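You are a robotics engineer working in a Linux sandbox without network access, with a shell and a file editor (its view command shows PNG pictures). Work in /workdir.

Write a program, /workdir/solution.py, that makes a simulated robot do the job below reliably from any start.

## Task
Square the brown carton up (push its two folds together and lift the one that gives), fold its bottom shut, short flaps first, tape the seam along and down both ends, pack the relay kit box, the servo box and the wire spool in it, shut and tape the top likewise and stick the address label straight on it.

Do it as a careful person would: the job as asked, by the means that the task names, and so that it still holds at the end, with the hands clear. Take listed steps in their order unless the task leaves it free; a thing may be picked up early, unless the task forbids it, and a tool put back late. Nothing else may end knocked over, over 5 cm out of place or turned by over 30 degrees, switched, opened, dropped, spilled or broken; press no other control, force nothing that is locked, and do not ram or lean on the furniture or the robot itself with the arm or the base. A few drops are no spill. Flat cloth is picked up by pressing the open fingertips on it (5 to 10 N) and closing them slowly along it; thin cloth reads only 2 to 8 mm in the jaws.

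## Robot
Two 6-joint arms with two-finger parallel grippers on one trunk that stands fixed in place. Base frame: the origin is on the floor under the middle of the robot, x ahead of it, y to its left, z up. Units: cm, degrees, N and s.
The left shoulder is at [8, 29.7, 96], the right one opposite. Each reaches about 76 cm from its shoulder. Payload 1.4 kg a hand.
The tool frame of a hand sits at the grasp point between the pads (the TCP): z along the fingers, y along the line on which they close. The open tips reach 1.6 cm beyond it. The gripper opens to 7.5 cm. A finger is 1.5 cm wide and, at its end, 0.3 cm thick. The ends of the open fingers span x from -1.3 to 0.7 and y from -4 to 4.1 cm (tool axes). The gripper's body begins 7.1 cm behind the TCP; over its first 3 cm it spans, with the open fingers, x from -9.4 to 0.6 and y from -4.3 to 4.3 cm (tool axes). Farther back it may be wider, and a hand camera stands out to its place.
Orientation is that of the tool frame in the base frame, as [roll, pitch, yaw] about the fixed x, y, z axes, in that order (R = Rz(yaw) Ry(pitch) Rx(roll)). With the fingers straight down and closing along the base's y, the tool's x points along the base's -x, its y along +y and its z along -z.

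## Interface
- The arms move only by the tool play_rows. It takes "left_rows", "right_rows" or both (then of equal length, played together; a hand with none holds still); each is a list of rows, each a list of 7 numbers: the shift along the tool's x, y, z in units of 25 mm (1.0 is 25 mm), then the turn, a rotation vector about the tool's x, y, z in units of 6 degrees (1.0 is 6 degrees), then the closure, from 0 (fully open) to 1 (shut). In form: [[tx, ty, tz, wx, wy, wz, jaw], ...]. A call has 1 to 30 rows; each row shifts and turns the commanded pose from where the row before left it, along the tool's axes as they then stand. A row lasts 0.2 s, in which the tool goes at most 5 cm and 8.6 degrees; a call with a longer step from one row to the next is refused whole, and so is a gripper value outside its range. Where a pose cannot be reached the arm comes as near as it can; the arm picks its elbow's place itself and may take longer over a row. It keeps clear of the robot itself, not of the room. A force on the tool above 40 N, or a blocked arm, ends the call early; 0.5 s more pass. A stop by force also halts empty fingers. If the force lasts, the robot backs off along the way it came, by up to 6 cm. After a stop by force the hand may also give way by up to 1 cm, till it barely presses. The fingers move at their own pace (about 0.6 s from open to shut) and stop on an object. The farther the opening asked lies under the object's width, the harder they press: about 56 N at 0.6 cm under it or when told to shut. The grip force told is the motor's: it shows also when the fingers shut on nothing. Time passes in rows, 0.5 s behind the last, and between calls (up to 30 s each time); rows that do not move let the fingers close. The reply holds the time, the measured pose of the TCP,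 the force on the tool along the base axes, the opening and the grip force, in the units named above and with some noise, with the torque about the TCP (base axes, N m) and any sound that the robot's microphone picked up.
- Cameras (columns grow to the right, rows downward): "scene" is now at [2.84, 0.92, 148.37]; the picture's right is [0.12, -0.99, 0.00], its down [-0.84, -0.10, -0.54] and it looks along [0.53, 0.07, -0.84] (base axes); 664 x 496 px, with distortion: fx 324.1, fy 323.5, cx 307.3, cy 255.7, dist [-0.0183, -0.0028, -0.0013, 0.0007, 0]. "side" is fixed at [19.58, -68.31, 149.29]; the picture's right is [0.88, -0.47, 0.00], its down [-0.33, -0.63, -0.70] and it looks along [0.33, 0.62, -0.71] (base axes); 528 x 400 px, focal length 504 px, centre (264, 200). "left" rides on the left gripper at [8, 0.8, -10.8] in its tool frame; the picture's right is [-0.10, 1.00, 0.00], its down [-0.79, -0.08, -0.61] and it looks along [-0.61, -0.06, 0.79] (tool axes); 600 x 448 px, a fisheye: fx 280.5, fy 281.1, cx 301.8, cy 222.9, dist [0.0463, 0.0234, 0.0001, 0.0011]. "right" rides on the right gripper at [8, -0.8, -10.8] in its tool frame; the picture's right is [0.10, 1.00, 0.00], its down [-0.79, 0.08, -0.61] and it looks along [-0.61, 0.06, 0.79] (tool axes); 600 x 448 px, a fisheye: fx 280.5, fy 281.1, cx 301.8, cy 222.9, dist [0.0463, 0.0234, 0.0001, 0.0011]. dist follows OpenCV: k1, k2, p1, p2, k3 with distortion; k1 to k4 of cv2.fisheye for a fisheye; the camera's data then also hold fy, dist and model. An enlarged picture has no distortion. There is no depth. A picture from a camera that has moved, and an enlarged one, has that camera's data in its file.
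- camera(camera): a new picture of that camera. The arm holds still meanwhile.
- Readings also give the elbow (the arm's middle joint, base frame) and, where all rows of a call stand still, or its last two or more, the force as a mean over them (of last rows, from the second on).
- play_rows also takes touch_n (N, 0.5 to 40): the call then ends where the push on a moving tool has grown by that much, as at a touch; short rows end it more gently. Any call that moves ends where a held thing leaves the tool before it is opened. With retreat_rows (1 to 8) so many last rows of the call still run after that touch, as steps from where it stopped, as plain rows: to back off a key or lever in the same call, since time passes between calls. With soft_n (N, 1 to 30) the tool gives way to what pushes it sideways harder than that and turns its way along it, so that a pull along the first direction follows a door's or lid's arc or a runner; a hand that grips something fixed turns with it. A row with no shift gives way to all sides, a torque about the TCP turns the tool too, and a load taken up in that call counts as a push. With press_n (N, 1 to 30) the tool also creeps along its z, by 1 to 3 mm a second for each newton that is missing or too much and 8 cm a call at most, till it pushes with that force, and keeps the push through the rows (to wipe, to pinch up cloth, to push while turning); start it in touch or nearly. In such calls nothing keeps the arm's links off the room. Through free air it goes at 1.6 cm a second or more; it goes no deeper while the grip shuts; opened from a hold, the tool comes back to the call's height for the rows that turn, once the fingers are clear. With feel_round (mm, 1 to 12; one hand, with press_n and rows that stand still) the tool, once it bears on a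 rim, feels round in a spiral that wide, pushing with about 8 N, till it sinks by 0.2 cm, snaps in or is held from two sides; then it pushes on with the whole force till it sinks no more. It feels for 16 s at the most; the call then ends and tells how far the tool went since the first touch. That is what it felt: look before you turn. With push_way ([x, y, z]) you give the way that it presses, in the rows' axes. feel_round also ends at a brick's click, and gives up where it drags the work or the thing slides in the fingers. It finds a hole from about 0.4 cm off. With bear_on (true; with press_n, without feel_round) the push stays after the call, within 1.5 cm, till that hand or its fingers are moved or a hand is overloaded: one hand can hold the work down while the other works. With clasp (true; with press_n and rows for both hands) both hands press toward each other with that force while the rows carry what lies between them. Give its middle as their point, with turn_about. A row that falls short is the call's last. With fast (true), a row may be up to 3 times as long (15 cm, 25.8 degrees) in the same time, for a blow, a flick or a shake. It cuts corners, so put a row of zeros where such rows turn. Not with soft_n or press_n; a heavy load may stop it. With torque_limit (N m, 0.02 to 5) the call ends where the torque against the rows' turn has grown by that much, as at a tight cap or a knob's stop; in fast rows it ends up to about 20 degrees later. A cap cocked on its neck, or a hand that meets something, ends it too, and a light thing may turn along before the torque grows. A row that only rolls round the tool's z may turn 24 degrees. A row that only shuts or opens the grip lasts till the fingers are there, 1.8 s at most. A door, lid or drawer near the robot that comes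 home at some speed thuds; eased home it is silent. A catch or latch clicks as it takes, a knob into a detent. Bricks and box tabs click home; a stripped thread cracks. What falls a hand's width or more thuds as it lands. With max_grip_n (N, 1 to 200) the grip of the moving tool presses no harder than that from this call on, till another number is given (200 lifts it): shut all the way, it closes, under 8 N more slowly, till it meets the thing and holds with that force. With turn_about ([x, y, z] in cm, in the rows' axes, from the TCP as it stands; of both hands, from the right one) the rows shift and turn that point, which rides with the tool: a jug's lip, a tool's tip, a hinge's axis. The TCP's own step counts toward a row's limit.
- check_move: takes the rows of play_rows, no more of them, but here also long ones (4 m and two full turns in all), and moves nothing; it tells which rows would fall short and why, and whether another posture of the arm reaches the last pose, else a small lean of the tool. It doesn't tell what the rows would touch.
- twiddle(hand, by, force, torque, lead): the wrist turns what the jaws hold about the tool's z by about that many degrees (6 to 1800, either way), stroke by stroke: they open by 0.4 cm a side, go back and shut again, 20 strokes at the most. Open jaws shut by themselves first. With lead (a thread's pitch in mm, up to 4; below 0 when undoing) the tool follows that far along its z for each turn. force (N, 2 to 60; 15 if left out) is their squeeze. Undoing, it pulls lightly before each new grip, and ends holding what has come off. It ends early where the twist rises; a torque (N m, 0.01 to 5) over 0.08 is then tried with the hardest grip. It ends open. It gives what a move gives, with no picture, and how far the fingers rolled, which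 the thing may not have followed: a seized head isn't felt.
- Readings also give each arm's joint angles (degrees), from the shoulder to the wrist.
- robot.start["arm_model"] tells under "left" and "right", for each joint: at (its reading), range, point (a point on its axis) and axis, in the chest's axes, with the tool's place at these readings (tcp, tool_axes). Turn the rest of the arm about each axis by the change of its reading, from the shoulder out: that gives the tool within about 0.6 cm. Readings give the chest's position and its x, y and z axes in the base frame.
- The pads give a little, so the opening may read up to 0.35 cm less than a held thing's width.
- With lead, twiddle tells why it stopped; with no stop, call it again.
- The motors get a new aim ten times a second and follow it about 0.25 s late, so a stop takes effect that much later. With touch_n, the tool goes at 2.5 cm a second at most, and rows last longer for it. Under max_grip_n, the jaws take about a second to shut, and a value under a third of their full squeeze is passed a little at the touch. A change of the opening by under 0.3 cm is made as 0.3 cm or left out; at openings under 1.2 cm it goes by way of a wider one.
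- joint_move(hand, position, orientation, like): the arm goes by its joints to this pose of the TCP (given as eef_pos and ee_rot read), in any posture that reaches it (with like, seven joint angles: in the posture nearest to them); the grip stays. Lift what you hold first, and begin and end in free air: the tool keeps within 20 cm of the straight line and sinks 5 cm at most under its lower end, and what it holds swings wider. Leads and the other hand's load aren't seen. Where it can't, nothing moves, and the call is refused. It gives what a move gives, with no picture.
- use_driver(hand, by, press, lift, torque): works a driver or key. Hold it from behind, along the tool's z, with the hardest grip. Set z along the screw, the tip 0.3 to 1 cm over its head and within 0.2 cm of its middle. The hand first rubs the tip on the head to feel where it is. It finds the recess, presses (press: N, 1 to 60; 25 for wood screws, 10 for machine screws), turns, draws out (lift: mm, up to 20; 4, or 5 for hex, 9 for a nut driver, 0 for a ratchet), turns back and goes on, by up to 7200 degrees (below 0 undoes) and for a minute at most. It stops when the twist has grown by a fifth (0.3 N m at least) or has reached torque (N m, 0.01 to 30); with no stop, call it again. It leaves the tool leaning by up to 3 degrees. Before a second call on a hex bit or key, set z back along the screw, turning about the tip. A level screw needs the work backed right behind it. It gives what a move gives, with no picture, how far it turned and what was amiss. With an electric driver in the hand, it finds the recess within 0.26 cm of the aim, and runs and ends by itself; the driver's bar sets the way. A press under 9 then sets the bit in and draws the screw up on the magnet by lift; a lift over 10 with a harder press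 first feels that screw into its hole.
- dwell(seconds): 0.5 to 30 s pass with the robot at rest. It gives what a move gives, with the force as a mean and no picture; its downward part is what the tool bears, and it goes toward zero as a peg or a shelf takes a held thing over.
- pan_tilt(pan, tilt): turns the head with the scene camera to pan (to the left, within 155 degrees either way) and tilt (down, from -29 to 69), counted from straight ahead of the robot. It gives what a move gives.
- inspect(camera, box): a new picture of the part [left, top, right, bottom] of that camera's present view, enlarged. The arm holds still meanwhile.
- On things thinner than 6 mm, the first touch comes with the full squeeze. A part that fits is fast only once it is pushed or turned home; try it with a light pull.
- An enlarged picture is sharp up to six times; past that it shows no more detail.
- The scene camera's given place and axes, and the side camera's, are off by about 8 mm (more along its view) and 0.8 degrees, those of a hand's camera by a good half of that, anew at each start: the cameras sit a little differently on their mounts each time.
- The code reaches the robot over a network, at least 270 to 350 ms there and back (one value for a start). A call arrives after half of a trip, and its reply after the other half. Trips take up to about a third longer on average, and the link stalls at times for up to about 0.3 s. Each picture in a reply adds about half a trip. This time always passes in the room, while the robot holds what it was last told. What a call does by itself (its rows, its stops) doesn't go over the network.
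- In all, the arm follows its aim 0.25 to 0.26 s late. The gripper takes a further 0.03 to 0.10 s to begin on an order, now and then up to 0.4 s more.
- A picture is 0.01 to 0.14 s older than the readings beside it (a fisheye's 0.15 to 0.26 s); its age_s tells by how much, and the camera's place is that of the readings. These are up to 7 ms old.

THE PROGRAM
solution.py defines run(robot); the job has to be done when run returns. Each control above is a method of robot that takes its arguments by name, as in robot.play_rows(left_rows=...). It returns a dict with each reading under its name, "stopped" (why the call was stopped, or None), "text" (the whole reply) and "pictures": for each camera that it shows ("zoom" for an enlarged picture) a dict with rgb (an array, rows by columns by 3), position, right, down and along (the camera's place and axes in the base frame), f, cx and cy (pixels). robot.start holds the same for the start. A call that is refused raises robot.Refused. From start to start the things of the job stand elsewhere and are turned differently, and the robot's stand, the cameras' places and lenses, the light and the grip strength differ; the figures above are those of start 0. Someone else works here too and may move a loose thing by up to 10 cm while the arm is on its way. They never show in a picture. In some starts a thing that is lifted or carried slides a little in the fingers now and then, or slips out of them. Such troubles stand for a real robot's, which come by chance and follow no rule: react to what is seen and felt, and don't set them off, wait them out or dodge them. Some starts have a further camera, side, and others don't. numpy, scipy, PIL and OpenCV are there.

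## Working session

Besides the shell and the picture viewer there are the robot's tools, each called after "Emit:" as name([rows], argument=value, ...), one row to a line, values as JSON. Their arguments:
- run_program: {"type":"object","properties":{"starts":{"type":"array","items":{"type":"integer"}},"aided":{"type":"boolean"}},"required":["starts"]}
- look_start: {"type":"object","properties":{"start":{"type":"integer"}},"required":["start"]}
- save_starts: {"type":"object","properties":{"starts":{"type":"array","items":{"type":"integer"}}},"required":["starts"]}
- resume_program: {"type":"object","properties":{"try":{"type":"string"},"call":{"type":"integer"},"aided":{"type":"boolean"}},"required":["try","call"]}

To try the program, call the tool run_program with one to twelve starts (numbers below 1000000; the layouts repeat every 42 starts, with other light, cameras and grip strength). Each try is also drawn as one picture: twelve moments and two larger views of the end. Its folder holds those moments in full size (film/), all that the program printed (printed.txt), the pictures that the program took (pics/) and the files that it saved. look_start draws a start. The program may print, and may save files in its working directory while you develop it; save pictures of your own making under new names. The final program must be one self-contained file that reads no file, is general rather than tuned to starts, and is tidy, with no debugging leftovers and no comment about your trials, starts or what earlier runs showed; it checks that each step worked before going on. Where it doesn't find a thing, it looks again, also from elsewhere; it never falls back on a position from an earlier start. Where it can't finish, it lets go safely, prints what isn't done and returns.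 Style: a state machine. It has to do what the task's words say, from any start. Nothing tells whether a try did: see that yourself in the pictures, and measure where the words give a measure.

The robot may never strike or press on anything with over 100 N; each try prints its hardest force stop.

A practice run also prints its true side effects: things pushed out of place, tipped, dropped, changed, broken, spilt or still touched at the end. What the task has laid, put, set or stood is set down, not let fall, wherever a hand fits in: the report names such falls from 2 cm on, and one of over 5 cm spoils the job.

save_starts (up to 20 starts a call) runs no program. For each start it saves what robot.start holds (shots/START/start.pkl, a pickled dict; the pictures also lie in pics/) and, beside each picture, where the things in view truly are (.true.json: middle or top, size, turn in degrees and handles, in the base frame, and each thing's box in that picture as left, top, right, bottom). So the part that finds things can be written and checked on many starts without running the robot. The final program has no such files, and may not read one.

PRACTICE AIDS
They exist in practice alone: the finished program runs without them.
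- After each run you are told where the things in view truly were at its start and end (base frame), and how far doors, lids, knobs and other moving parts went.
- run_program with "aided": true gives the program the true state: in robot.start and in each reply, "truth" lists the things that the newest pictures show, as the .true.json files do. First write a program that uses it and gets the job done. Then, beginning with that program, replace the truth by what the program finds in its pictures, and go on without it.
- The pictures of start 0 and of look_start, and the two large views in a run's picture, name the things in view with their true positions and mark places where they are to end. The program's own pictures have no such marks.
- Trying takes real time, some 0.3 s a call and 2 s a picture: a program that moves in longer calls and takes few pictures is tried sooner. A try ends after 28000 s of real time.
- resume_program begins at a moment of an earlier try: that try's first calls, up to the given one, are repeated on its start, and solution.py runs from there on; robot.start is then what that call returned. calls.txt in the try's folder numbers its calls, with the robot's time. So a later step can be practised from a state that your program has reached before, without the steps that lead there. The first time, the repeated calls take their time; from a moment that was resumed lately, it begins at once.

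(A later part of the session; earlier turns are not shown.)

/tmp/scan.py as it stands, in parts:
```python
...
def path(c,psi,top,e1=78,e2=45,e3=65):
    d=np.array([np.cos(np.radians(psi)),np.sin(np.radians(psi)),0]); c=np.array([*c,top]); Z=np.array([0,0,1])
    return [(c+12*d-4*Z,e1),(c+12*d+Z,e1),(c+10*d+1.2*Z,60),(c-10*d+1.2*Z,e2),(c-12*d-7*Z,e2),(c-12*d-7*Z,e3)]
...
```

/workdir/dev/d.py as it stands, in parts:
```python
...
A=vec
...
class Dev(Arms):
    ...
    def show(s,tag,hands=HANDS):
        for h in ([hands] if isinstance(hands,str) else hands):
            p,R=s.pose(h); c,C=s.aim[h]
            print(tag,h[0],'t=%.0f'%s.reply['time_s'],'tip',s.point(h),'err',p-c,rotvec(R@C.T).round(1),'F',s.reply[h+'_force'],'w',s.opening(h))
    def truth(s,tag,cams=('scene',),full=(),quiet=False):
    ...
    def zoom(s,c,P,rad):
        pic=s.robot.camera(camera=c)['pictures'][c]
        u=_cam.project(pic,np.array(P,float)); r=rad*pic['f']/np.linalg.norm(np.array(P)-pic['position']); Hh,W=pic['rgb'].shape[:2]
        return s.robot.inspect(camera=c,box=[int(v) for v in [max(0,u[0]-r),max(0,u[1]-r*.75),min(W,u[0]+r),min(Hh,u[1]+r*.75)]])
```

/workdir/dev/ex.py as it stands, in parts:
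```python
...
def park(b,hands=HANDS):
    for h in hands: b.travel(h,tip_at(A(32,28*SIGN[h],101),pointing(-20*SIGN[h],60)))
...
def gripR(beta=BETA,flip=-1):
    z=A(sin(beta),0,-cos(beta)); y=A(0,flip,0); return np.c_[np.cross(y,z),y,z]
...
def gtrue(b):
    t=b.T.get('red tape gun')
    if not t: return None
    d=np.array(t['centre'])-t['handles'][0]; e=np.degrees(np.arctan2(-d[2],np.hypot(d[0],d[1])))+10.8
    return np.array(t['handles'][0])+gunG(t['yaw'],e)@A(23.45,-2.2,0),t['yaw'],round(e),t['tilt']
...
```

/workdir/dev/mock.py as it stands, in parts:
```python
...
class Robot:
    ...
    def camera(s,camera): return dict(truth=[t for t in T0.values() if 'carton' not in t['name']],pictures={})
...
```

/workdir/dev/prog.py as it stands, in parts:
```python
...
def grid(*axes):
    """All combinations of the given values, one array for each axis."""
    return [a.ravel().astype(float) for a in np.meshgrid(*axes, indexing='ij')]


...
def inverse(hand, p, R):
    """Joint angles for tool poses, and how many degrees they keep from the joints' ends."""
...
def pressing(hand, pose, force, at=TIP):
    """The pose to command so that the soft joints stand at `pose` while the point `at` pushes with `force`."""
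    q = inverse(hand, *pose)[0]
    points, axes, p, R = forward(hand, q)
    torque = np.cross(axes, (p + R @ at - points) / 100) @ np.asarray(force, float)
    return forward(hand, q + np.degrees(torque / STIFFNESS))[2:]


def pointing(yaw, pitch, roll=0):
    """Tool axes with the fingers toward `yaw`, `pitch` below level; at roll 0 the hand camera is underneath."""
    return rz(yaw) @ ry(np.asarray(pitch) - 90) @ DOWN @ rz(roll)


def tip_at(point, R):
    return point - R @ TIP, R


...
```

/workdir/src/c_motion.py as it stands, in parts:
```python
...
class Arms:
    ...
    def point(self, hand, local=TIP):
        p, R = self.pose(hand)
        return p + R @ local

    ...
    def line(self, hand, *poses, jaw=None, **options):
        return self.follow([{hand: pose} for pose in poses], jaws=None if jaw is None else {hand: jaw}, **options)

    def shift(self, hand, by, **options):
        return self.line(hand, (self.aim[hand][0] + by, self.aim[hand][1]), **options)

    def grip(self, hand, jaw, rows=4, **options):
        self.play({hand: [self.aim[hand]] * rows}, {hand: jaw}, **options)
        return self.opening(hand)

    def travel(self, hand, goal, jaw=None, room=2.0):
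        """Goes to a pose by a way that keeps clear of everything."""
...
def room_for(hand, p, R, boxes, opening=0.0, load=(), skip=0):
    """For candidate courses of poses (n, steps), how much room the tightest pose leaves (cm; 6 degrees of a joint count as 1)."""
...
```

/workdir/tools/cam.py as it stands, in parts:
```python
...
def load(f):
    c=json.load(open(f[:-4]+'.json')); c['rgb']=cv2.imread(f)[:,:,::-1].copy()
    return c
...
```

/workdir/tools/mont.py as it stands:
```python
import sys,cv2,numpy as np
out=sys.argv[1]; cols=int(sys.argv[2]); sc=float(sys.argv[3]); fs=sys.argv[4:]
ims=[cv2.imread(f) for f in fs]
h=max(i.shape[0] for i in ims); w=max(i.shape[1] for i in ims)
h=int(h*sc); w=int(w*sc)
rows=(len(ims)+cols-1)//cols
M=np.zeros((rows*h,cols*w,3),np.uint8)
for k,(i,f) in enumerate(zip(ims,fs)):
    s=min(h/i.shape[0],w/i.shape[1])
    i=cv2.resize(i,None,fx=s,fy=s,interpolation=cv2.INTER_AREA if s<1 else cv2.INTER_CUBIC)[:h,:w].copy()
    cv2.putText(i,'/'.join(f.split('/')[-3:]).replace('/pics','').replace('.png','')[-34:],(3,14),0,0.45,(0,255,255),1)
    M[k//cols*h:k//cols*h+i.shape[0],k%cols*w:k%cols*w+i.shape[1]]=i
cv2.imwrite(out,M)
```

```bash
cd /workdir; cat > dev/lay.py <<'E'
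"""true layouts from shots/"""
import json,glob,numpy as np
def things(s):
    T={}
    for c in ['scene','left','right','side']:
        try: d=json.load(open(f'/workdir/shots/{s}/pics/000_{c}.true.json'))
        except OSError: continue
        for t in d['things']: T.setdefault(t['name'],t)
    return T
E
cat > /tmp/f.py <<'E'
import sys; sys.path.insert(0,'/workdir/dev')
from ex import *
from lay import things
for s in range(42):
    T=things(s); l=T['address label']; c=np.array(l['centre']); hd=l['yaw']+90; F=rz(hd)
    B=[Box([50,0,64],[90,90,10]),Box(c+F@A(3.6,0,-3.8),[4.9,6,3.7],F),Box(c+F@A(2.6,0,-6),[5.9,6,1.5],F)]
    for n in('relay kit box','servo box','wire spool'): pass
    o='%2d %s %4d'%(s,c[:2],hd)
    for h in HANDS:
        o+=' |'
        for pit in (0,15,30):
            yo,roll=grid(range(-90,91,10),(-90,90)); R=pointing(hd+yo,pit,roll)
            P=c+F@A(-5.7+1.5,0,0)+np.clip(-yo/90*2,-2,2)[:,None]*F[:,1]; p=np.stack([P-R@TIP-3*R[:,:,2],P-R@TIP,P-R@TIP-4*F[:,0]+[0,0,2]],1)
            r=room_for(h,p,R[:,None],B,1.5,skip=22); g=r>1
            o+=' %d:%-11s'%(pit,'%d..%d'%(yo[g].min(),yo[g].max()) if g.any() else '-')
    print(o)
E
python3 /tmp/f.py
```

```text
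 0 [56.9 17. ]    0 | 0:-           15:-80..50     30:-80..50     | 0:-10..90     15:10..90      30:10..80     
 1 [60.1 17.9]    0 | 0:-           15:-70..50     30:-80..50     | 0:-10..90     15:0..80       30:20..70     
 2 [70.3 13.2]   22 | 0:-90..10     15:-90..10     30:-80..0      | 0:-20..50     15:-30..50     30:-10..40    
 3 [64.7  8.6]   11 | 0:-80..20     15:-90..20     30:-80..20     | 0:-30..80     15:-20..60     30:-10..60    
 4 [55.3 20.9]   -6 | 0:-           15:-70..60     30:-80..70     | 0:0..90       15:20..90      30:30..80     
 5 [65.9 10.1]    4 | 0:-70..30     15:-80..30     30:-70..20     | 0:-20..80     15:-10..70     30:10..60     
 6 [51.  12.8]   16 | 0:-           15:-90..30     30:-90..30     | 0:-20..80     15:-30..80     30:-20..80    
 7 [55.5 12.5]    0 | 0:-           15:-80..40     30:-90..50     | 0:-10..90     15:-10..90     30:0..90      
 8 [68.  14.7]   -6 | 0:-60..40     15:-60..40     30:-60..40     | 0:10..90      15:0..80       30:20..70     
 9 [35.1 53.1]   36 | 0:-           15:50..70      30:-80..80     | 0:-           15:-           30:-          
10 [56.6 14.5]   -9 | 0:-           15:-70..50     30:-80..60     | 0:0..90       15:10..90      30:20..90     
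11 [55.5 12.5]    0 | 0:-           15:-80..40     30:-90..50     | 0:-10..90     15:-10..90     30:0..90      
12 [64.6 12.4]   -9 | 0:-60..40     15:-60..50     30:-60..40     | 0:-10..90     15:10..90      30:20..70     
13 [50.5 12.5]    0 | 0:-           15:-90..40     30:-90..50     | 0:0..90       15:-10..90     30:0..90      
14 [62.9 21.9]  -25 | 0:-30..-30    15:-40..80     30:-40..80     | 0:40..90      15:40..90      30:50..90     
15 [40.9 15.6]    9 | 0:-           15:-90..-80    30:-90..50     | 0:-           15:50..90      30:-10..90    
16 [56.2 15.6]   10 | 0:-           15:-90..40     30:-90..40     | 0:-20..90     15:-10..80     30:0..70      
17 [58.7 15.9]   -8 | 0:-           15:-70..50     30:-70..60     | 0:0..90       15:10..90      30:20..80     
18 [50.6 14.6]   -1 | 0:-           15:-80..50     30:-90..50     | 0:0..90       15:0..90       30:0..90      
19 [59.2 21.2]  -24 | 0:-           15:-50..80     30:-50..80     | 0:30..90      15:30..90      30:50..90     
20 [43.4 16.2]    5 | 0:-           15:-90..40     30:-90..50     | 0:90..90      15:30..90      30:-10..90    
21 [ 60.2 -23.6]  -35 | 0:-50..30     15:-50..30     30:-40..20     | 0:-           15:-20..90     30:-20..90    
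22 [52.6 20.4]   -3 | 0:-           15:-70..60     30:-80..60     | 0:0..90       15:10..90      30:20..90     
23 [50.5 12.5]    0 | 0:-           15:-90..40     30:-90..50     | 0:0..90       15:-10..90     30:0..90      
24 [66.5  7.9]   25 | 0:-90..0      15:-90..0      30:-90..0      | 0:-50..60     15:-30..50     30:-20..40    
25 [60.5 17.5]    0 | 0:-           15:-70..50     30:-80..50     | 0:-10..90     15:0..80       30:20..70     
26 [64.6 14.1]   17 | 0:-80..10     15:-90..20     30:-90..20     | 0:-30..70     15:-20..60     30:-10..50    
27 [42.4 52.9]   18 | 0:-           15:-50..80     30:-60..90     | 0:-           15:-           30:-          
28 [41.  19.7]    3 | 0:-           15:-90..-70    30:-90..60     | 0:90..90      15:60..90      30:0..90      
29 [56.6 15.8]  -10 | 0:-           15:-70..60     30:-70..60     | 0:0..90       15:10..90      30:20..90     
30 [55.5 12.5]    0 | 0:-           15:-80..40     30:-90..50     | 0:-10..90     15:-10..90     30:0..90      
31 [65.9 16.4]    4 | 0:-70..30     15:-70..40     30:-70..30     | 0:-10..80     15:0..70       30:10..60     
32 [63.3 26.4]   17 | 0:-70..20     15:-80..40     30:-80..40     | 0:40..40      15:10..50      30:-          
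33 [60.  12.4]  -12 | 0:40..40      15:-70..50     30:-70..50     | 0:0..90       15:10..90      30:20..90     
34 [60.5 12.5]    0 | 0:30..30      15:-80..40     30:-80..40     | 0:-10..90     15:0..80       30:10..80     
35 [59.9 15.4]  -35 | 0:-           15:-40..80     30:-40..80     | 0:20..90      15:40..90      30:50..90     
36 [67.4 12.8]  -39 | 0:-30..80     15:-30..80     30:-20..70     | 0:40..90      15:40..90      30:50..90     
37 [66.9  9.7]    6 | 0:-80..30     15:-80..30     30:-70..20     | 0:-20..80     15:-10..70     30:0..50      
38 [52.2 17.3]   19 | 0:-           15:-90..30     30:-90..30     | 0:-20..80     15:-20..80     30:-10..70    
39 [55.5 12.5]    0 | 0:-           15:-80..40     30:-90..50     | 0:-10..90     15:-10..90     30:0..90      
40 [45.4 28.8]  -11 | 0:-           15:-60..80     30:-70..90     | 0:50..90      15:30..90      30:40..90     
41 [60.2 14.5]  -29 | 0:-           15:-50..70     30:-50..80     | 0:20..90      15:30..90      30:40..90     
```

```bash
cd /workdir; cat >> dev/ex.py <<'E'

def put_gun(b,yaw=57,H=(44.5,-55.2,76.9)):
    h='right'; G=rz(yaw); p=A(*H)+G@[2.8,-.3,-.2]; R=G@gripR(); up=lambda z,W=4.2:pressing(h,(p+[0,0,z],R),[0,0,W],COG)
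    b.travel(h,up(9)); b.line(h,up(2.5),step=1.); b.line(h,up(0,2),up(-.2,0),step=.4); b.show('gun down',h); b.grip(h,.2); b.load[h]=(); b.line(h,(p-8*R[:,2],R),step=1.5)
    b.truth('gun',('scene','side'),quiet=True); t=b.T.get('red tape gun'); print(t)
    if t:
        G=rz(t['yaw']); H=np.array(t['handles'][0]); b.env.update(roll=Box(H+G@A(12.6,3.2,0),[5.3,5.3,3],corner=5.3),handle=Box(H,[6.3,1.1,2.5],G),nose=Box(H+G@A(20.5,-1,0),[4.5,3,2.8],G))
E
cat > solution.py <<'E'
import sys; sys.path.insert(0,'/workdir/dev')
from ex import *
def run(robot):
    b=Dev(robot); put_gun(b); park(b,['right']); h='left'
    b.env['feeder']=Box([58.9,12.5,77.8],[5.1,6,3.8])
    R=pointing(0,22,90); P=A(49.8+1.9,12.5,81.5+.9)
    if inverse(h,*tip_at(P,R))[1]<inverse(h,*tip_at(P,pointing(0,22,-90)))[1]: R=pointing(0,22,-90)
    def rep(tag,c=('side',)):
        b.truth(tag,('side','scene'),full=('address',)); b.show(tag,h)
        for k in c: b.zoom(k,b.point(h)+[4,0,-1],10) if k!='left' else robot.camera(camera=k)
    b.travel(h,tip_at(P-[5,0,0],R),jaw=.6); rep('before',('side','left'))
    b.line(h,tip_at(P,R),step=.7); rep('in',('left',))
    b.grip(h,1); rep('shut',('side','left'))
    b.shift(h,[-1,0,1.5],step=.5); rep('lift',('side',))
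    b.shift(h,[-3,0,3],step=.5); rep('pull',('side',))
    b.shift(h,[-3,0,5],step=.7); rep('off',('side','left'))
E
python3 dev/mock.py runs/046_start11 | grep -i -E "margin|error|line"
```

```text
(no output)
```

Emit:
resume_program(try="046_start11", call=275, aided=true)

```text
start 11: the program ran to its end; ended at 636 s after 41 calls; force stops 1, the hardest at 40 N; side effects: none; picture: runs/047_start11/film.png
truly, at the start (base frame, cm): brown carton middle [44.5, -8.5, 74.2], turned -90.0 degrees; relay kit box middle [50.6, 24.2, 75.5], turned -28.0 degrees; brown carton inside top [40.0, -8.5, 81.8], turned -90.0 degrees; servo box middle [30.6, 17.1, 75.7], turned 8.0 degrees; wire spool middle [39.3, 26.0, 75.6], turned 77.0 degrees; address label middle [55.5, 12.5, 81.5], turned -90.0 degrees; brown carton left bottom flap middle [36.0, -5.5, 74.8], turned to 0.0 degrees (shut 90.0, open 0.0); brown carton front bottom flap middle [35.6, -8.5, 74.2], turned to 0.0 degrees (shut 90.0, open 0.0); brown carton left wall middle [44.5, -5.5, 74.8], turned to 2.0 degrees (shut 90.0, open 0.0); brown carton back bottom flap middle [35.6, -23.5, 75.1], turned to 0.0 degrees (shut 90.0, open 0.0); brown carton right bottom flap middle [36.0, -26.5, 74.4], turned to -0.0 degrees (shut 90.0, open 0.0); brown carton back wall middle [44.5, -23.5, 75.1], turned to 178.0 degrees (shut 90.0, open 0.0); brown carton left top flap middle [53.0, -5.5, 74.8], turned to 0.0 degrees (shut 90.0, open 0.0); brown carton right wall middle [44.5, -26.5, 74.4], turned to 2.0 degrees (shut 90.0, open 0.0); brown carton front top flap middle [53.4, -8.5, 74.2], turned to 0.0 degrees (shut 90.0, open 0.0); label feeder middle [58.1, 12.5, 77.7], turned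 -90.0 degrees
truly, at the end (base frame, cm): brown carton middle [42.7, -19.9, 86.6], turned -40.0 degrees; relay kit box middle [50.6, 24.2, 75.5], turned -28.0 degrees; brown carton inside top [47.6, -14.0, 91.1], turned -40.0 degrees; servo box middle [30.6, 17.1, 75.7], turned 8.0 degrees; wire spool middle [39.3, 26.0, 75.6], turned 77.0 degrees; address label middle [56.3, 12.6, 81.5], turned -90.0 degrees; brown carton left wall middle [39.5, -7.1, 86.6], turned to 89.5 degrees (shut 90.0, open 0.0); brown carton front bottom flap middle [45.1, -16.9, 91.7], turned to 90.2 degrees (shut 90.0, open 0.0); brown carton left bottom flap middle [42.4, -9.6, 91.3], turned to 89.9 degrees (shut 90.0, open 0.0); label feeder middle [58.9, 12.6, 77.7], turned -90.0 degrees; brown carton back wall middle [52.6, -8.1, 86.6], turned to 90.5 degrees (shut 90.0, open 0.0); brown carton back bottom flap middle [50.2, -11.1, 91.7], turned to 90.2 degrees (shut 90.0, open 0.0); brown carton left top flap middle [39.5, -7.2, 78.2], turned to 0.9 degrees (shut 90.0, open 0.0); brown carton right bottom flap middle [52.9, -18.4, 91.2], turned to 91.6 degrees (shut 90.0, open 0.0); brown carton back top flap middle [52.6, -8.2, 77.8], turned to 1.1 degrees (shut 90.0, open 0.0); brown carton front top flap middle [42.7, -19.8, 77.8], turned to 1.2 degrees (shut 90.0, open 0.0)
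truly, parts that move: brown carton left bottom flap turns from 90 (shut) to 0 (open) degrees: 0 at the start, 0 to 91.7 on the way, 89.9 at the end; brown carton front bottom flap turns from 90 (shut) to 0 (open) degrees: 0 at the start, 0 to 90.4 on the way, 90.2 at the end; brown carton left wall turns from 90 (shut) to 0 (open) degrees: 2 at the start, 2 to 89.5 on the way, 89.5 at the end; brown carton back bottom flap turns from 90 (shut) to 0 (open) degrees: 0 at the start, 0 to 90.2 on the way, 90.2 at the end; brown carton right bottom flap turns from 90 (shut) to 0 (open) degrees: -0 at the start, -0 to 91.6 on the way, 91.6 at the end; brown carton back wall turns from 90 (shut) to 0 (open) degrees: 178 at the start, 90.5 to 178 on the way, 90.5 at the end; brown carton left top flap turns from 90 (shut) to 0 (open) degrees: 0 at the start, 0 to 0.9 on the way, 0.9 at the end; brown carton right wall turns from 90 (shut) to 0 (open) degrees: 2 at the start, 2 to 89.5 on the way, 89.5 at the end
gun down r t=595 tip [ 46.73 -52.58  75.41] err [ 0.14 -0.02  0.41] [-0.2 -0.5  0.5] F [-7.7, 6.4, 2.5] w 2.17
{'name': 'red tape gun', 'centre': [49.1, -46.7, 76.9], 'size': [30.7, 12.5, 5.8], 'yaw': 54.0, 'tilt': 0, 'foot_top_z': [74.0, 79.8], 'handles': [[45.0, -55.2, 76.9]]}
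before bbf:90 fbf:90 lbf:90 lw:90 rbf:92 C [42.7, -19.9, 86.6]
     address label [55.5, 12.5, 81.5] -90.0 0 [81.4, 81.6]
before l t=610 tip [46.63 12.08 82.78] err [-0.07 -0.39  0.38] [-0.6  0.2 -1.1] F [-1.5, 0.0, 4.2] w 3.0
STOP stopped in row 8 (left hand): the force on the tool passed its limit at 40 N (the readings are from after the stop); the commanded pose is now the measured one
in bbf:90 fbf:90 lbf:90 lw:90 rbf:92 C [42.7, -19.9, 86.6]
     address label [56.3, 12.6, 81.5] -90.0 0 [81.4, 81.6]
in l t=615 tip [50.54 12.53 83.21] err [0. 0. 0.] [0. 0. 0.] F [1.5, -1.3, -1.3] w 3.0
shut bbf:90 fbf:90 lbf:90 lw:90 rbf:92 C [42.7, -19.9, 86.6]
     address label [56.3, 12.6, 81.5] -90.0 0 [81.4, 81.6]
shut l t=618 tip [50.47 12.55 83.17] err [-0.07  0.02 -0.04] [0.  0.  0.1] F [-0.8, -0.2, 0.4] w 0.0
lift bbf:90 fbf:90 lbf:90 lw:90 rbf:92 c [ 47.7 -14.   86.6] ax [0. 0. 1.] L 140 Lz 0.00
     address label [56.3, 12.6, 81.5] -90.0 0 [81.4, 81.6]
lift l t=623 tip [49.69 12.25 84.72] err [ 0.14 -0.25 -0.01] [-0.7 -0.5 -0.6] F [3.6, -2.2, -6.0] w 0.0
pull bbf:90 fbf:90 lbf:90 lw:90 rbf:92 c [ 47.7 -14.   86.6] ax [0. 0. 1.] L 140 Lz 0.00
     address label [56.3, 12.6, 81.5] -90.0 0 [81.4, 81.6]
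pull l t=628 tip [46.68 12.3  87.77] err [ 0.14 -0.21  0.05] [-0.7 -0.2 -0.4] F [3.2, -1.5, -4.4] w 0.0
off bbf:90 fbf:90 lbf:90 lw:90 rbf:92 c [ 47.7 -14.   86.6] ax [0. 0. 1.] L 140 Lz 0.00
     address label [56.3, 12.6, 81.5] -90.0 0 [81.4, 81.6]
off l t=633 tip [43.76 12.26 92.75] err [ 0.21 -0.24  0.03] [-1.  -0.3 -0.4] F [4.1, -3.3, -2.9] w 0.0
```

```bash
cd /workdir; python3 tools/mont.py view/m.png 3 1 $(ls runs/047_start11/pics/*{zoom,left}.png | sort | head -6)
```

```text
(no output)
```

View /workdir/view/m.png

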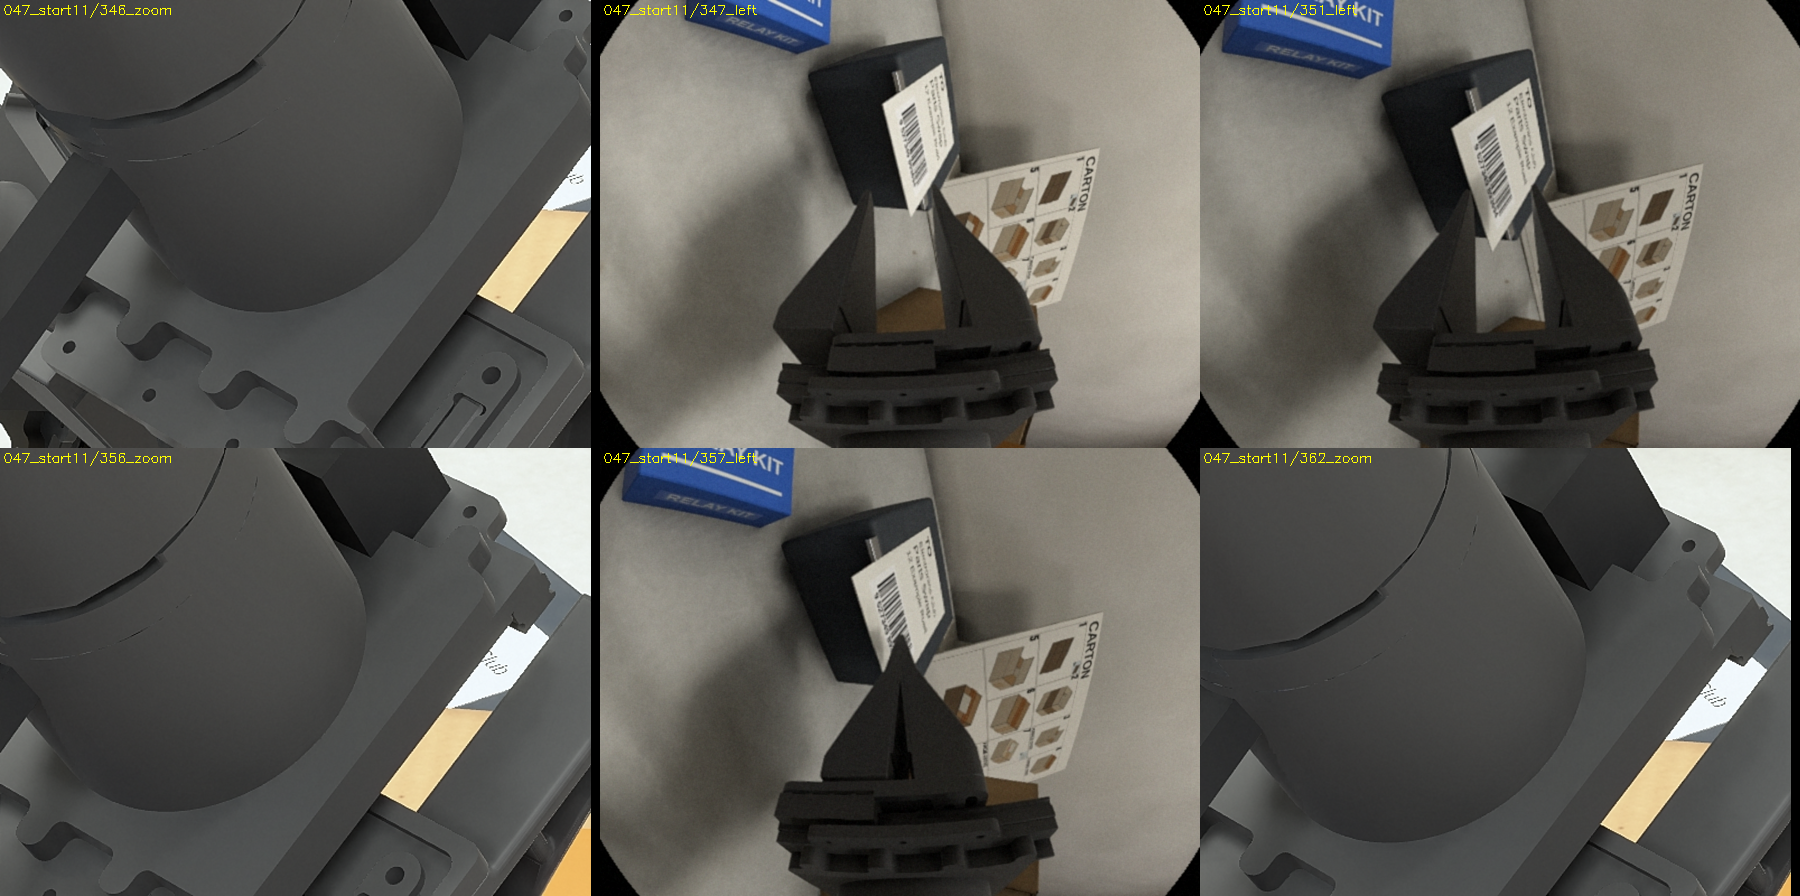

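```bash
cd /workdir; sed -n '276,295p' runs/047_start11/calls.txt | tr '\n' ';'
cat > solution.py <<'E'
import sys; sys.path.insert(0,'/workdir/dev')
from ex import *
def run(robot):
    b=Dev(robot); h='left'
    b.travel('right',tip_at(A(45,-48,92),pointing(-20,60)))
    b.env['feeder']=Box([58.9,12.5,77.8],[5.1,6,3.8])
    R=pointing(0,22,90); P=A(49.8+1.7,12.5,81.5-.2)
    if inverse(h,*tip_at(P,R))[1]<inverse(h,*tip_at(P,pointing(0,22,-90)))[1]: R=pointing(0,22,-90)
    def rep(tag,c=('side',)):
        b.truth(tag,('side','scene'),quiet=True); print(tag,b.T.get('address label')); b.show(tag,h)
        for k in c: b.zoom(k,b.point(h)+[4,0,-1],10) if k!='left' else robot.camera(camera=k)
    b.line(h,tip_at(P-[5,0,0],R),jaw=.35)
    b.line(h,tip_at(P,R),step=.5); rep('in',('side','left'))
    b.grip(h,1); rep('shut',('side','left'))
    b.shift(h,[-1,0,1.],step=.5); rep('lift',('side',))
    b.shift(h,[-3,0,3],step=.5); rep('pull',('side',))
    b.shift(h,[-3,0,5],step=.7); rep('off',('side','left'))
E
python3 dev/mock.py runs/047_start11 610| grep -i -E "margin|error|line"
```

```text
276 589.0 s play_rows;277 590.1 s play_rows;278 592.4 s play_rows;279 595.2 s play_rows;280 597.1 s play_rows;281 599.2 s play_rows;282 599.6 s camera;283 600.2 s camera;284 605.3 s play_rows;285 609.5 s play_rows;286 609.8 s camera;287 610.3 s camera;288 610.9 s camera;289 611.4 s inspect;290 612.0 s camera;291 614.9 s play_rows;292 615.3 s camera;293 615.8 s camera;294 616.4 s camera;295 618.5 s play_rows;
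```

Emit:
resume_program(try="047_start11", call=285, aided=true)

```text
start 11: the program ran to its end; ended at 639 s after 30 calls; force stops 0; side effects: post label is still touched; picture: runs/048_start11/film.png
truly, at the start (base frame, cm): brown carton middle [44.5, -8.5, 74.2], turned -90.0 degrees; relay kit box middle [50.6, 24.2, 75.5], turned -28.0 degrees; brown carton inside top [40.0, -8.5, 81.8], turned -90.0 degrees; servo box middle [30.6, 17.1, 75.7], turned 8.0 degrees; wire spool middle [39.3, 26.0, 75.6], turned 77.0 degrees; address label middle [55.5, 12.5, 81.5], turned -90.0 degrees; brown carton left bottom flap middle [36.0, -5.5, 74.8], turned to 0.0 degrees (shut 90.0, open 0.0); brown carton front bottom flap middle [35.6, -8.5, 74.2], turned to 0.0 degrees (shut 90.0, open 0.0); brown carton left wall middle [44.5, -5.5, 74.8], turned to 2.0 degrees (shut 90.0, open 0.0); brown carton back bottom flap middle [35.6, -23.5, 75.1], turned to 0.0 degrees (shut 90.0, open 0.0); brown carton right bottom flap middle [36.0, -26.5, 74.4], turned to -0.0 degrees (shut 90.0, open 0.0); brown carton back wall middle [44.5, -23.5, 75.1], turned to 178.0 degrees (shut 90.0, open 0.0); brown carton left top flap middle [53.0, -5.5, 74.8], turned to 0.0 degrees (shut 90.0, open 0.0); brown carton right wall middle [44.5, -26.5, 74.4], turned to 2.0 degrees (shut 90.0, open 0.0); brown carton front top flap middle [53.4, -8.5, 74.2], turned to 0.0 degrees (shut 90.0, open 0.0); label feeder middle [58.1, 12.5, 77.7], turned -90.0 degrees
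truly, at the end (base frame, cm): brown carton middle [42.7, -19.9, 86.6], turned -40.0 degrees; relay kit box middle [50.6, 24.2, 75.5], turned -28.0 degrees; brown carton inside top [47.6, -14.0, 91.1], turned -40.0 degrees; servo box middle [30.6, 17.1, 75.7], turned 8.0 degrees; wire spool middle [39.3, 26.0, 75.6], turned 77.0 degrees; address label middle [47.9, 12.5, 88.3], turned -93.0 degrees; red tape gun middle [49.1, -46.7, 76.9], turned 54.0 degrees; label feeder middle [58.1, 12.5, 77.7], turned -90.0 degrees; brown carton left wall middle [39.5, -7.1, 86.6], turned to 89.5 degrees (shut 90.0, open 0.0); brown carton left bottom flap middle [42.4, -9.6, 91.3], turned to 89.9 degrees (shut 90.0, open 0.0); brown carton back wall middle [52.6, -8.1, 86.6], turned to 90.5 degrees (shut 90.0, open 0.0); brown carton left top flap middle [39.5, -7.2, 78.2], turned to 0.9 degrees (shut 90.0, open 0.0); brown carton back bottom flap middle [50.2, -11.1, 91.7], turned to 90.2 degrees (shut 90.0, open 0.0); brown carton back top flap middle [52.6, -8.2, 77.8], turned to 1.1 degrees (shut 90.0, open 0.0); brown carton front bottom flap middle [45.1, -16.9, 91.7], turned to 90.2 degrees (shut 90.0, open 0.0); brown carton right wall middle [55.9, -20.8, 86.6], turned to 89.5 degrees (shut 90.0, open 0.0)
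truly, parts that move: brown carton left bottom flap turns from 90 (shut) to 0 (open) degrees: 0 at the start, 0 to 89.9 on the way, 89.9 at the end; brown carton front bottom flap turns from 90 (shut) to 0 (open) degrees: 0 at the start, 0 to 90.2 on the way, 90.2 at the end; brown carton left wall turns from 90 (shut) to 0 (open) degrees: 2 at the start, 2 to 89.5 on the way, 89.5 at the end; brown carton back bottom flap turns from 90 (shut) to 0 (open) degrees: 0 at the start, 0 to 90.2 on the way, 90.2 at the end; brown carton right bottom flap turns from 90 (shut) to 0 (open) degrees: -0 at the start, -0 to 91.6 on the way, 91.6 at the end; brown carton back wall turns from 90 (shut) to 0 (open) degrees: 178 at the start, 90.5 to 178 on the way, 90.5 at the end; brown carton left top flap turns from 90 (shut) to 0 (open) degrees: 0 at the start, 0 to 0.9 on the way, 0.9 at the end; brown carton right wall turns from 90 (shut) to 0 (open) degrees: 2 at the start, 2 to 89.5 on the way, 89.5 at the end
in {'name': 'address label', 'centre': [55.5, 12.5, 81.5], 'size': [7.6, 11.4, 0.0], 'yaw': -90.0, 'tilt': 0, 'foot_top_z': [81.4, 81.6]}
in l t=617 tip [51.53 12.26 82.38] err [ 0.01 -0.23  1.05] [-0.9 -1.3  0. ] F [-3.7, 2.0, 4.2] w 4.9
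shut {'name': 'address label', 'centre': [55.7, 12.4, 82.5], 'size': [7.6, 11.4, 0.0], 'yaw': -92.0, 'tilt': 6, 'foot_top_z': [81.5, 83.5]}
shut l t=622 tip [51.68 12.2  82.64] err [ 0.16 -0.29  1.29] [-1.3 -2.   0.1] F [0.1, -0.9, 1.4] w 0.04
lift {'name': 'address label', 'centre': [54.7, 12.5, 82.7], 'size': [7.6, 11.4, 0.0], 'yaw': -93.0, 'tilt': 8, 'foot_top_z': [81.5, 83.9]}
lift l t=626 tip [50.62 12.1  83.05] err [ 0.11 -0.37  0.73] [-0.6 -0.9 -0.8] F [2.9, -1.9, -6.0] w 0.04
pull {'name': 'address label', 'centre': [51.4, 12.4, 84.2], 'size': [7.6, 11.4, 0.0], 'yaw': -93.0, 'tilt': 27, 'foot_top_z': [81.5, 86.8]}
pull l t=631 tip [47.67 11.92 85.95] err [ 0.16 -0.53  0.63] [-0.4 -0.7 -1.6] F [3.3, -1.8, -6.2] w 0.04
off {'name': 'address label', 'centre': [47.9, 12.5, 88.3], 'size': [7.6, 11.4, 0.0], 'yaw': -93.0, 'tilt': 38, 'foot_top_z': [84.8, 91.8]}
off l t=636 tip [44.66 11.95 90.92] err [ 0.15 -0.5   0.6 ] [-0.6 -0.8 -1.5] F [4.7, -1.5, -3.6] w 0.04
```

```bash
cd /workdir; python3 tools/mont.py view/m.png 4 .9 $(ls runs/048_start11/pics/*{zoom,left}.png | sort)
```

```text
(no output)
```

View /workdir/view/m.png

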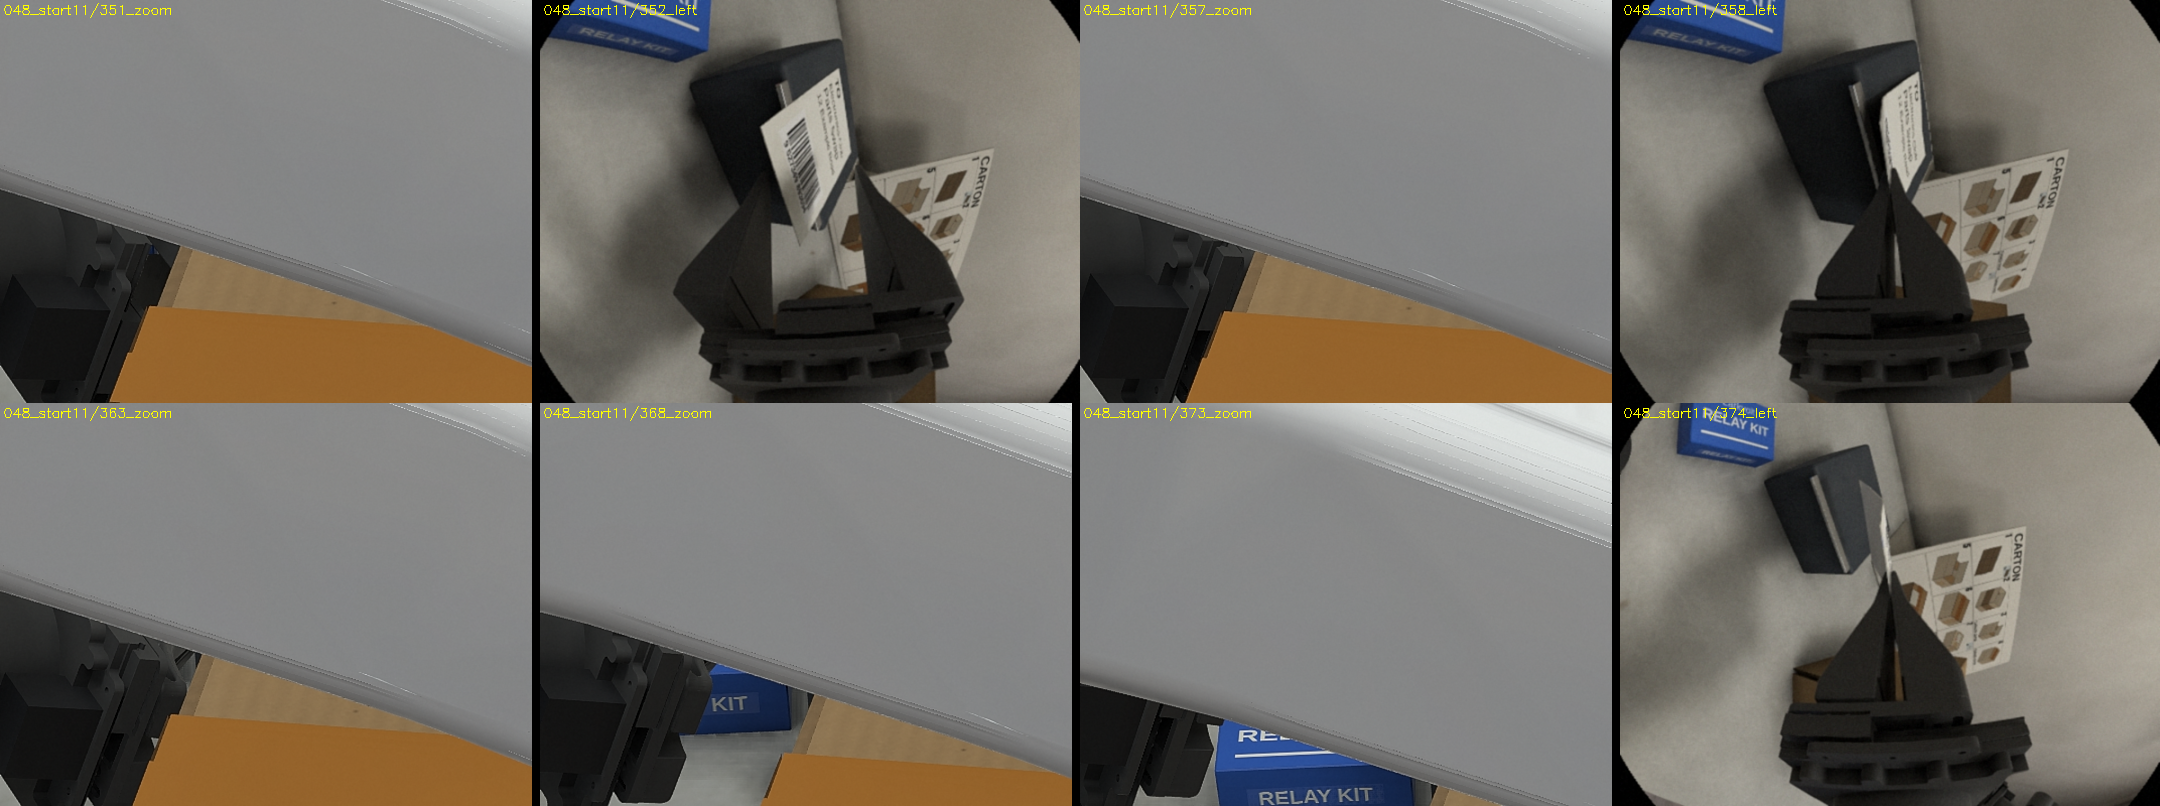

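```bash
cd /workdir
tail -8 runs/048_start11/calls.txt | tr '\n' ';'
cat > solution.py <<'E'
import sys; sys.path.insert(0,'/workdir/dev')
from ex import *
def run(robot):
    b=Dev(robot); h='left'; psi=-40; d=-rz(psi)@X; w=np.cross(Z,-d); top=A(47.6,-14,92.1)
    L=lambda P:A((P-top)@d,(P-top)@w,P[2]-92.1)
    roll=90*np.sign(b.aim[h][1][:,1]@pointing(0,22,90)[:,1])
    def rep(tag,c=('scene',)):
        b.truth(tag,('scene',),quiet=True); t=b.T.get('address label'); print(tag,t and (L(np.array(t['centre'])),t['yaw']+90-psi,t['tilt'],np.array(t['foot_top_z'])-92.1),'tip',L(b.point(h)),'r',L(b.point('right')))
        for k in c: b.zoom(k,top+3*w,12) if k!='left' else robot.camera(camera=k)
    T=lambda s,z,pit=22:tip_at(top+s*d+3*w+[0,0,z],pointing(psi,pit,roll))
    b.shift(h,[-3,0,11]); b.line(h,T(1.8,9),step=1.5); rep('hover')
    b.line(h,T(1.8,6),step=.5); rep('touch')
    b.line(h,T(3,4,24),step=.5); rep('4')
    b.line(h,T(3.7,2,26),T(3.95,.3,28),step=.5); rep('down',('scene','left'))
    R=pointing(30,55,0); P=lambda s,ww,z:tip_at(top+s*d+ww*w+[0,0,z],R)
    b.env['carton']=Box(top-[0,0,9],[10.9,7.9,9],rz(psi))
    b.travel('right',P(-4,3,4),jaw=1); b.line('right',P(-4,3,.3),step=.5); b.line('right',pressing('right',P(-4,3,.3),[0,0,-6]),step=.5); rep('pressed',())
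    b.line(h,T(3.95,.9,28),step=.15,jaw=.84,jaws_over=(0,1)); rep('open',('left',))
    b.line(h,T(8,1.5,28),step=.5); rep('out',('left',))
    b.line(h,T(12,6,28)); b.line('right',P(-4,3,4),step=.5); b.shift('right',[0,-14,2]);rep('free',('scene','left'))
E
python3 dev/mock.py runs/048_start11 | grep -i -E "margin|error|line"
```

```text
308 632.3 s camera;309 632.9 s inspect;310 635.8 s play_rows;311 636.1 s camera;312 636.6 s camera;313 637.2 s camera;314 637.8 s inspect;315 638.3 s camera;
```

Emit:
resume_program(try="048_start11", call=310, aided=true)

```text
start 11: the program ran to its end; ended at 679 s after 35 calls; force stops 0; side effects: none; picture: runs/049_start11/film.png
truly, at the start (base frame, cm): brown carton middle [44.5, -8.5, 74.2], turned -90.0 degrees; relay kit box middle [50.6, 24.2, 75.5], turned -28.0 degrees; brown carton inside top [40.0, -8.5, 81.8], turned -90.0 degrees; servo box middle [30.6, 17.1, 75.7], turned 8.0 degrees; wire spool middle [39.3, 26.0, 75.6], turned 77.0 degrees; address label middle [55.5, 12.5, 81.5], turned -90.0 degrees; brown carton left bottom flap middle [36.0, -5.5, 74.8], turned to 0.0 degrees (shut 90.0, open 0.0); brown carton front bottom flap middle [35.6, -8.5, 74.2], turned to 0.0 degrees (shut 90.0, open 0.0); brown carton left wall middle [44.5, -5.5, 74.8], turned to 2.0 degrees (shut 90.0, open 0.0); brown carton back bottom flap middle [35.6, -23.5, 75.1], turned to 0.0 degrees (shut 90.0, open 0.0); brown carton right bottom flap middle [36.0, -26.5, 74.4], turned to -0.0 degrees (shut 90.0, open 0.0); brown carton back wall middle [44.5, -23.5, 75.1], turned to 178.0 degrees (shut 90.0, open 0.0); brown carton left top flap middle [53.0, -5.5, 74.8], turned to 0.0 degrees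 (shut 90.0, open 0.0); brown carton right wall middle [44.5, -26.5, 74.4], turned to 2.0 degrees (shut 90.0, open 0.0); brown carton front top flap middle [53.4, -8.5, 74.2], turned to 0.0 degrees (shut 90.0, open 0.0); label feeder middle [58.1, 12.5, 77.7], turned -90.0 degrees
truly, at the end (base frame, cm): brown carton middle [42.7, -19.9, 86.6], turned -40.0 degrees; relay kit box middle [50.6, 24.2, 75.5], turned -28.0 degrees; brown carton inside top [47.6, -14.0, 91.1], turned -40.0 degrees; servo box middle [30.6, 17.1, 75.7], turned 8.0 degrees; wire spool middle [39.3, 26.0, 75.6], turned 77.0 degrees; address label middle [49.5, -11.3, 91.9], turned -132.0 degrees; brown carton left bottom flap middle [42.4, -9.7, 91.3], turned to 89.9 degrees (shut 90.0, open 0.0); brown carton left wall middle [39.5, -7.2, 86.6], turned to 89.5 degrees (shut 90.0, open 0.0); brown carton right bottom flap middle [53.0, -18.4, 91.2], turned to 91.5 degrees (shut 90.0, open 0.0); brown carton back bottom flap middle [50.2, -11.1, 91.7], turned to 90.2 degrees (shut 90.0, open 0.0); brown carton right wall middle [55.9, -20.9, 86.6], turned to 89.5 degrees (shut 90.0, open 0.0); brown carton front bottom flap middle [45.2, -17.0, 91.7], turned to 90.1 degrees (shut 90.0, open 0.0); brown carton back wall middle [52.6, -8.2, 86.6], turned to 90.5 degrees (shut 90.0, open 0.0); brown carton left top flap middle [39.5, -7.3, 78.2], turned to 0.8 degrees (shut 90.0, open 0.0); brown carton right top flap middle [55.9, -20.9, 78.2], turned to 0.0 degrees (shut 90.0, open 0.0); brown carton front top flap middle [42.8, -19.9, 77.8], turned to 0.9 degrees (shut 90.0, open 0.0)
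truly, parts that move: brown carton left bottom flap turns from 90 (shut) to 0 (open) degrees: 0 at the start, 0 to 89.9 on the way, 89.9 at the end; brown carton front bottom flap turns from 90 (shut) to 0 (open) degrees: 0 at the start, 0 to 90.2 on the way, 90.1 at the end; brown carton left wall turns from 90 (shut) to 0 (open) degrees: 2 at the start, 2 to 89.5 on the way, 89.5 at the end; brown carton back bottom flap turns from 90 (shut) to 0 (open) degrees: 0 at the start, 0 to 90.2 on the way, 90.2 at the end; brown carton right bottom flap turns from 90 (shut) to 0 (open) degrees: -0 at the start, -0 to 91.6 on the way, 91.5 at the end; brown carton back wall turns from 90 (shut) to 0 (open) degrees: 178 at the start, 90.5 to 178 on the way, 90.5 at the end; brown carton left top flap turns from 90 (shut) to 0 (open) degrees: 0 at the start, 0 to 0.9 on the way, 0.8 at the end; brown carton right wall turns from 90 (shut) to 0 (open) degrees: 2 at the start, 2 to 89.5 on the way, 89.5 at the end
hover (array([-0.99,  3.18,  7.  ]), -2.0, 38, array([ 3.5, 10.5])) tip [ 2.02  2.71 10.12] r [-19.72 -27.71  -0.03]
touch (array([-0.92,  3.26,  3.6 ]), -2.0, 39, array([0. , 7.2])) tip [2.1  2.61 6.67] r [-19.72 -27.71  -0.03]
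4 (array([-0.36,  3.3 ,  2.4 ]), -3.0, 27, array([-0.2,  5. ])) tip [3.24 2.56 4.45] r [-19.73 -27.71  -0.04]
down (array([-0.  ,  3.26,  1.1 ]), -3.0, 7, array([-0.2,  2.4])) tip [3.85 2.7  1.62] r [-19.73 -27.71  -0.04]
pressed (array([-0.  ,  3.26,  1.1 ]), -3.0, 7, array([-0.2,  2.4])) tip [3.82 2.69 1.63] r [-3.85  2.79  0.2 ]
open (array([0.14, 3.28, 0.5 ]), -2.0, 1, array([-0.2,  1.2])) tip [3.95 2.67 1.54] r [-3.83  2.79  0.17]
out (array([0.28, 3.29, 0.  ]), -2.0, 1, array([-0.2,  0.3])) tip [8.15 2.47 1.8 ] r [-3.84  2.79  0.16]
free (array([ 0.28,  3.29, -0.2 ]), -2.0, 0, array([-0.2, -0.1])) tip [11.95  2.45  6.8 ] r [-13.41  -7.68   6.12]
```

```bash
cd /workdir; python3 tools/mont.py view/m.png 3 .9 $(ls runs/049_start11/pics/*{zoom,left}.png | sort)
```

```text
(no output)
```

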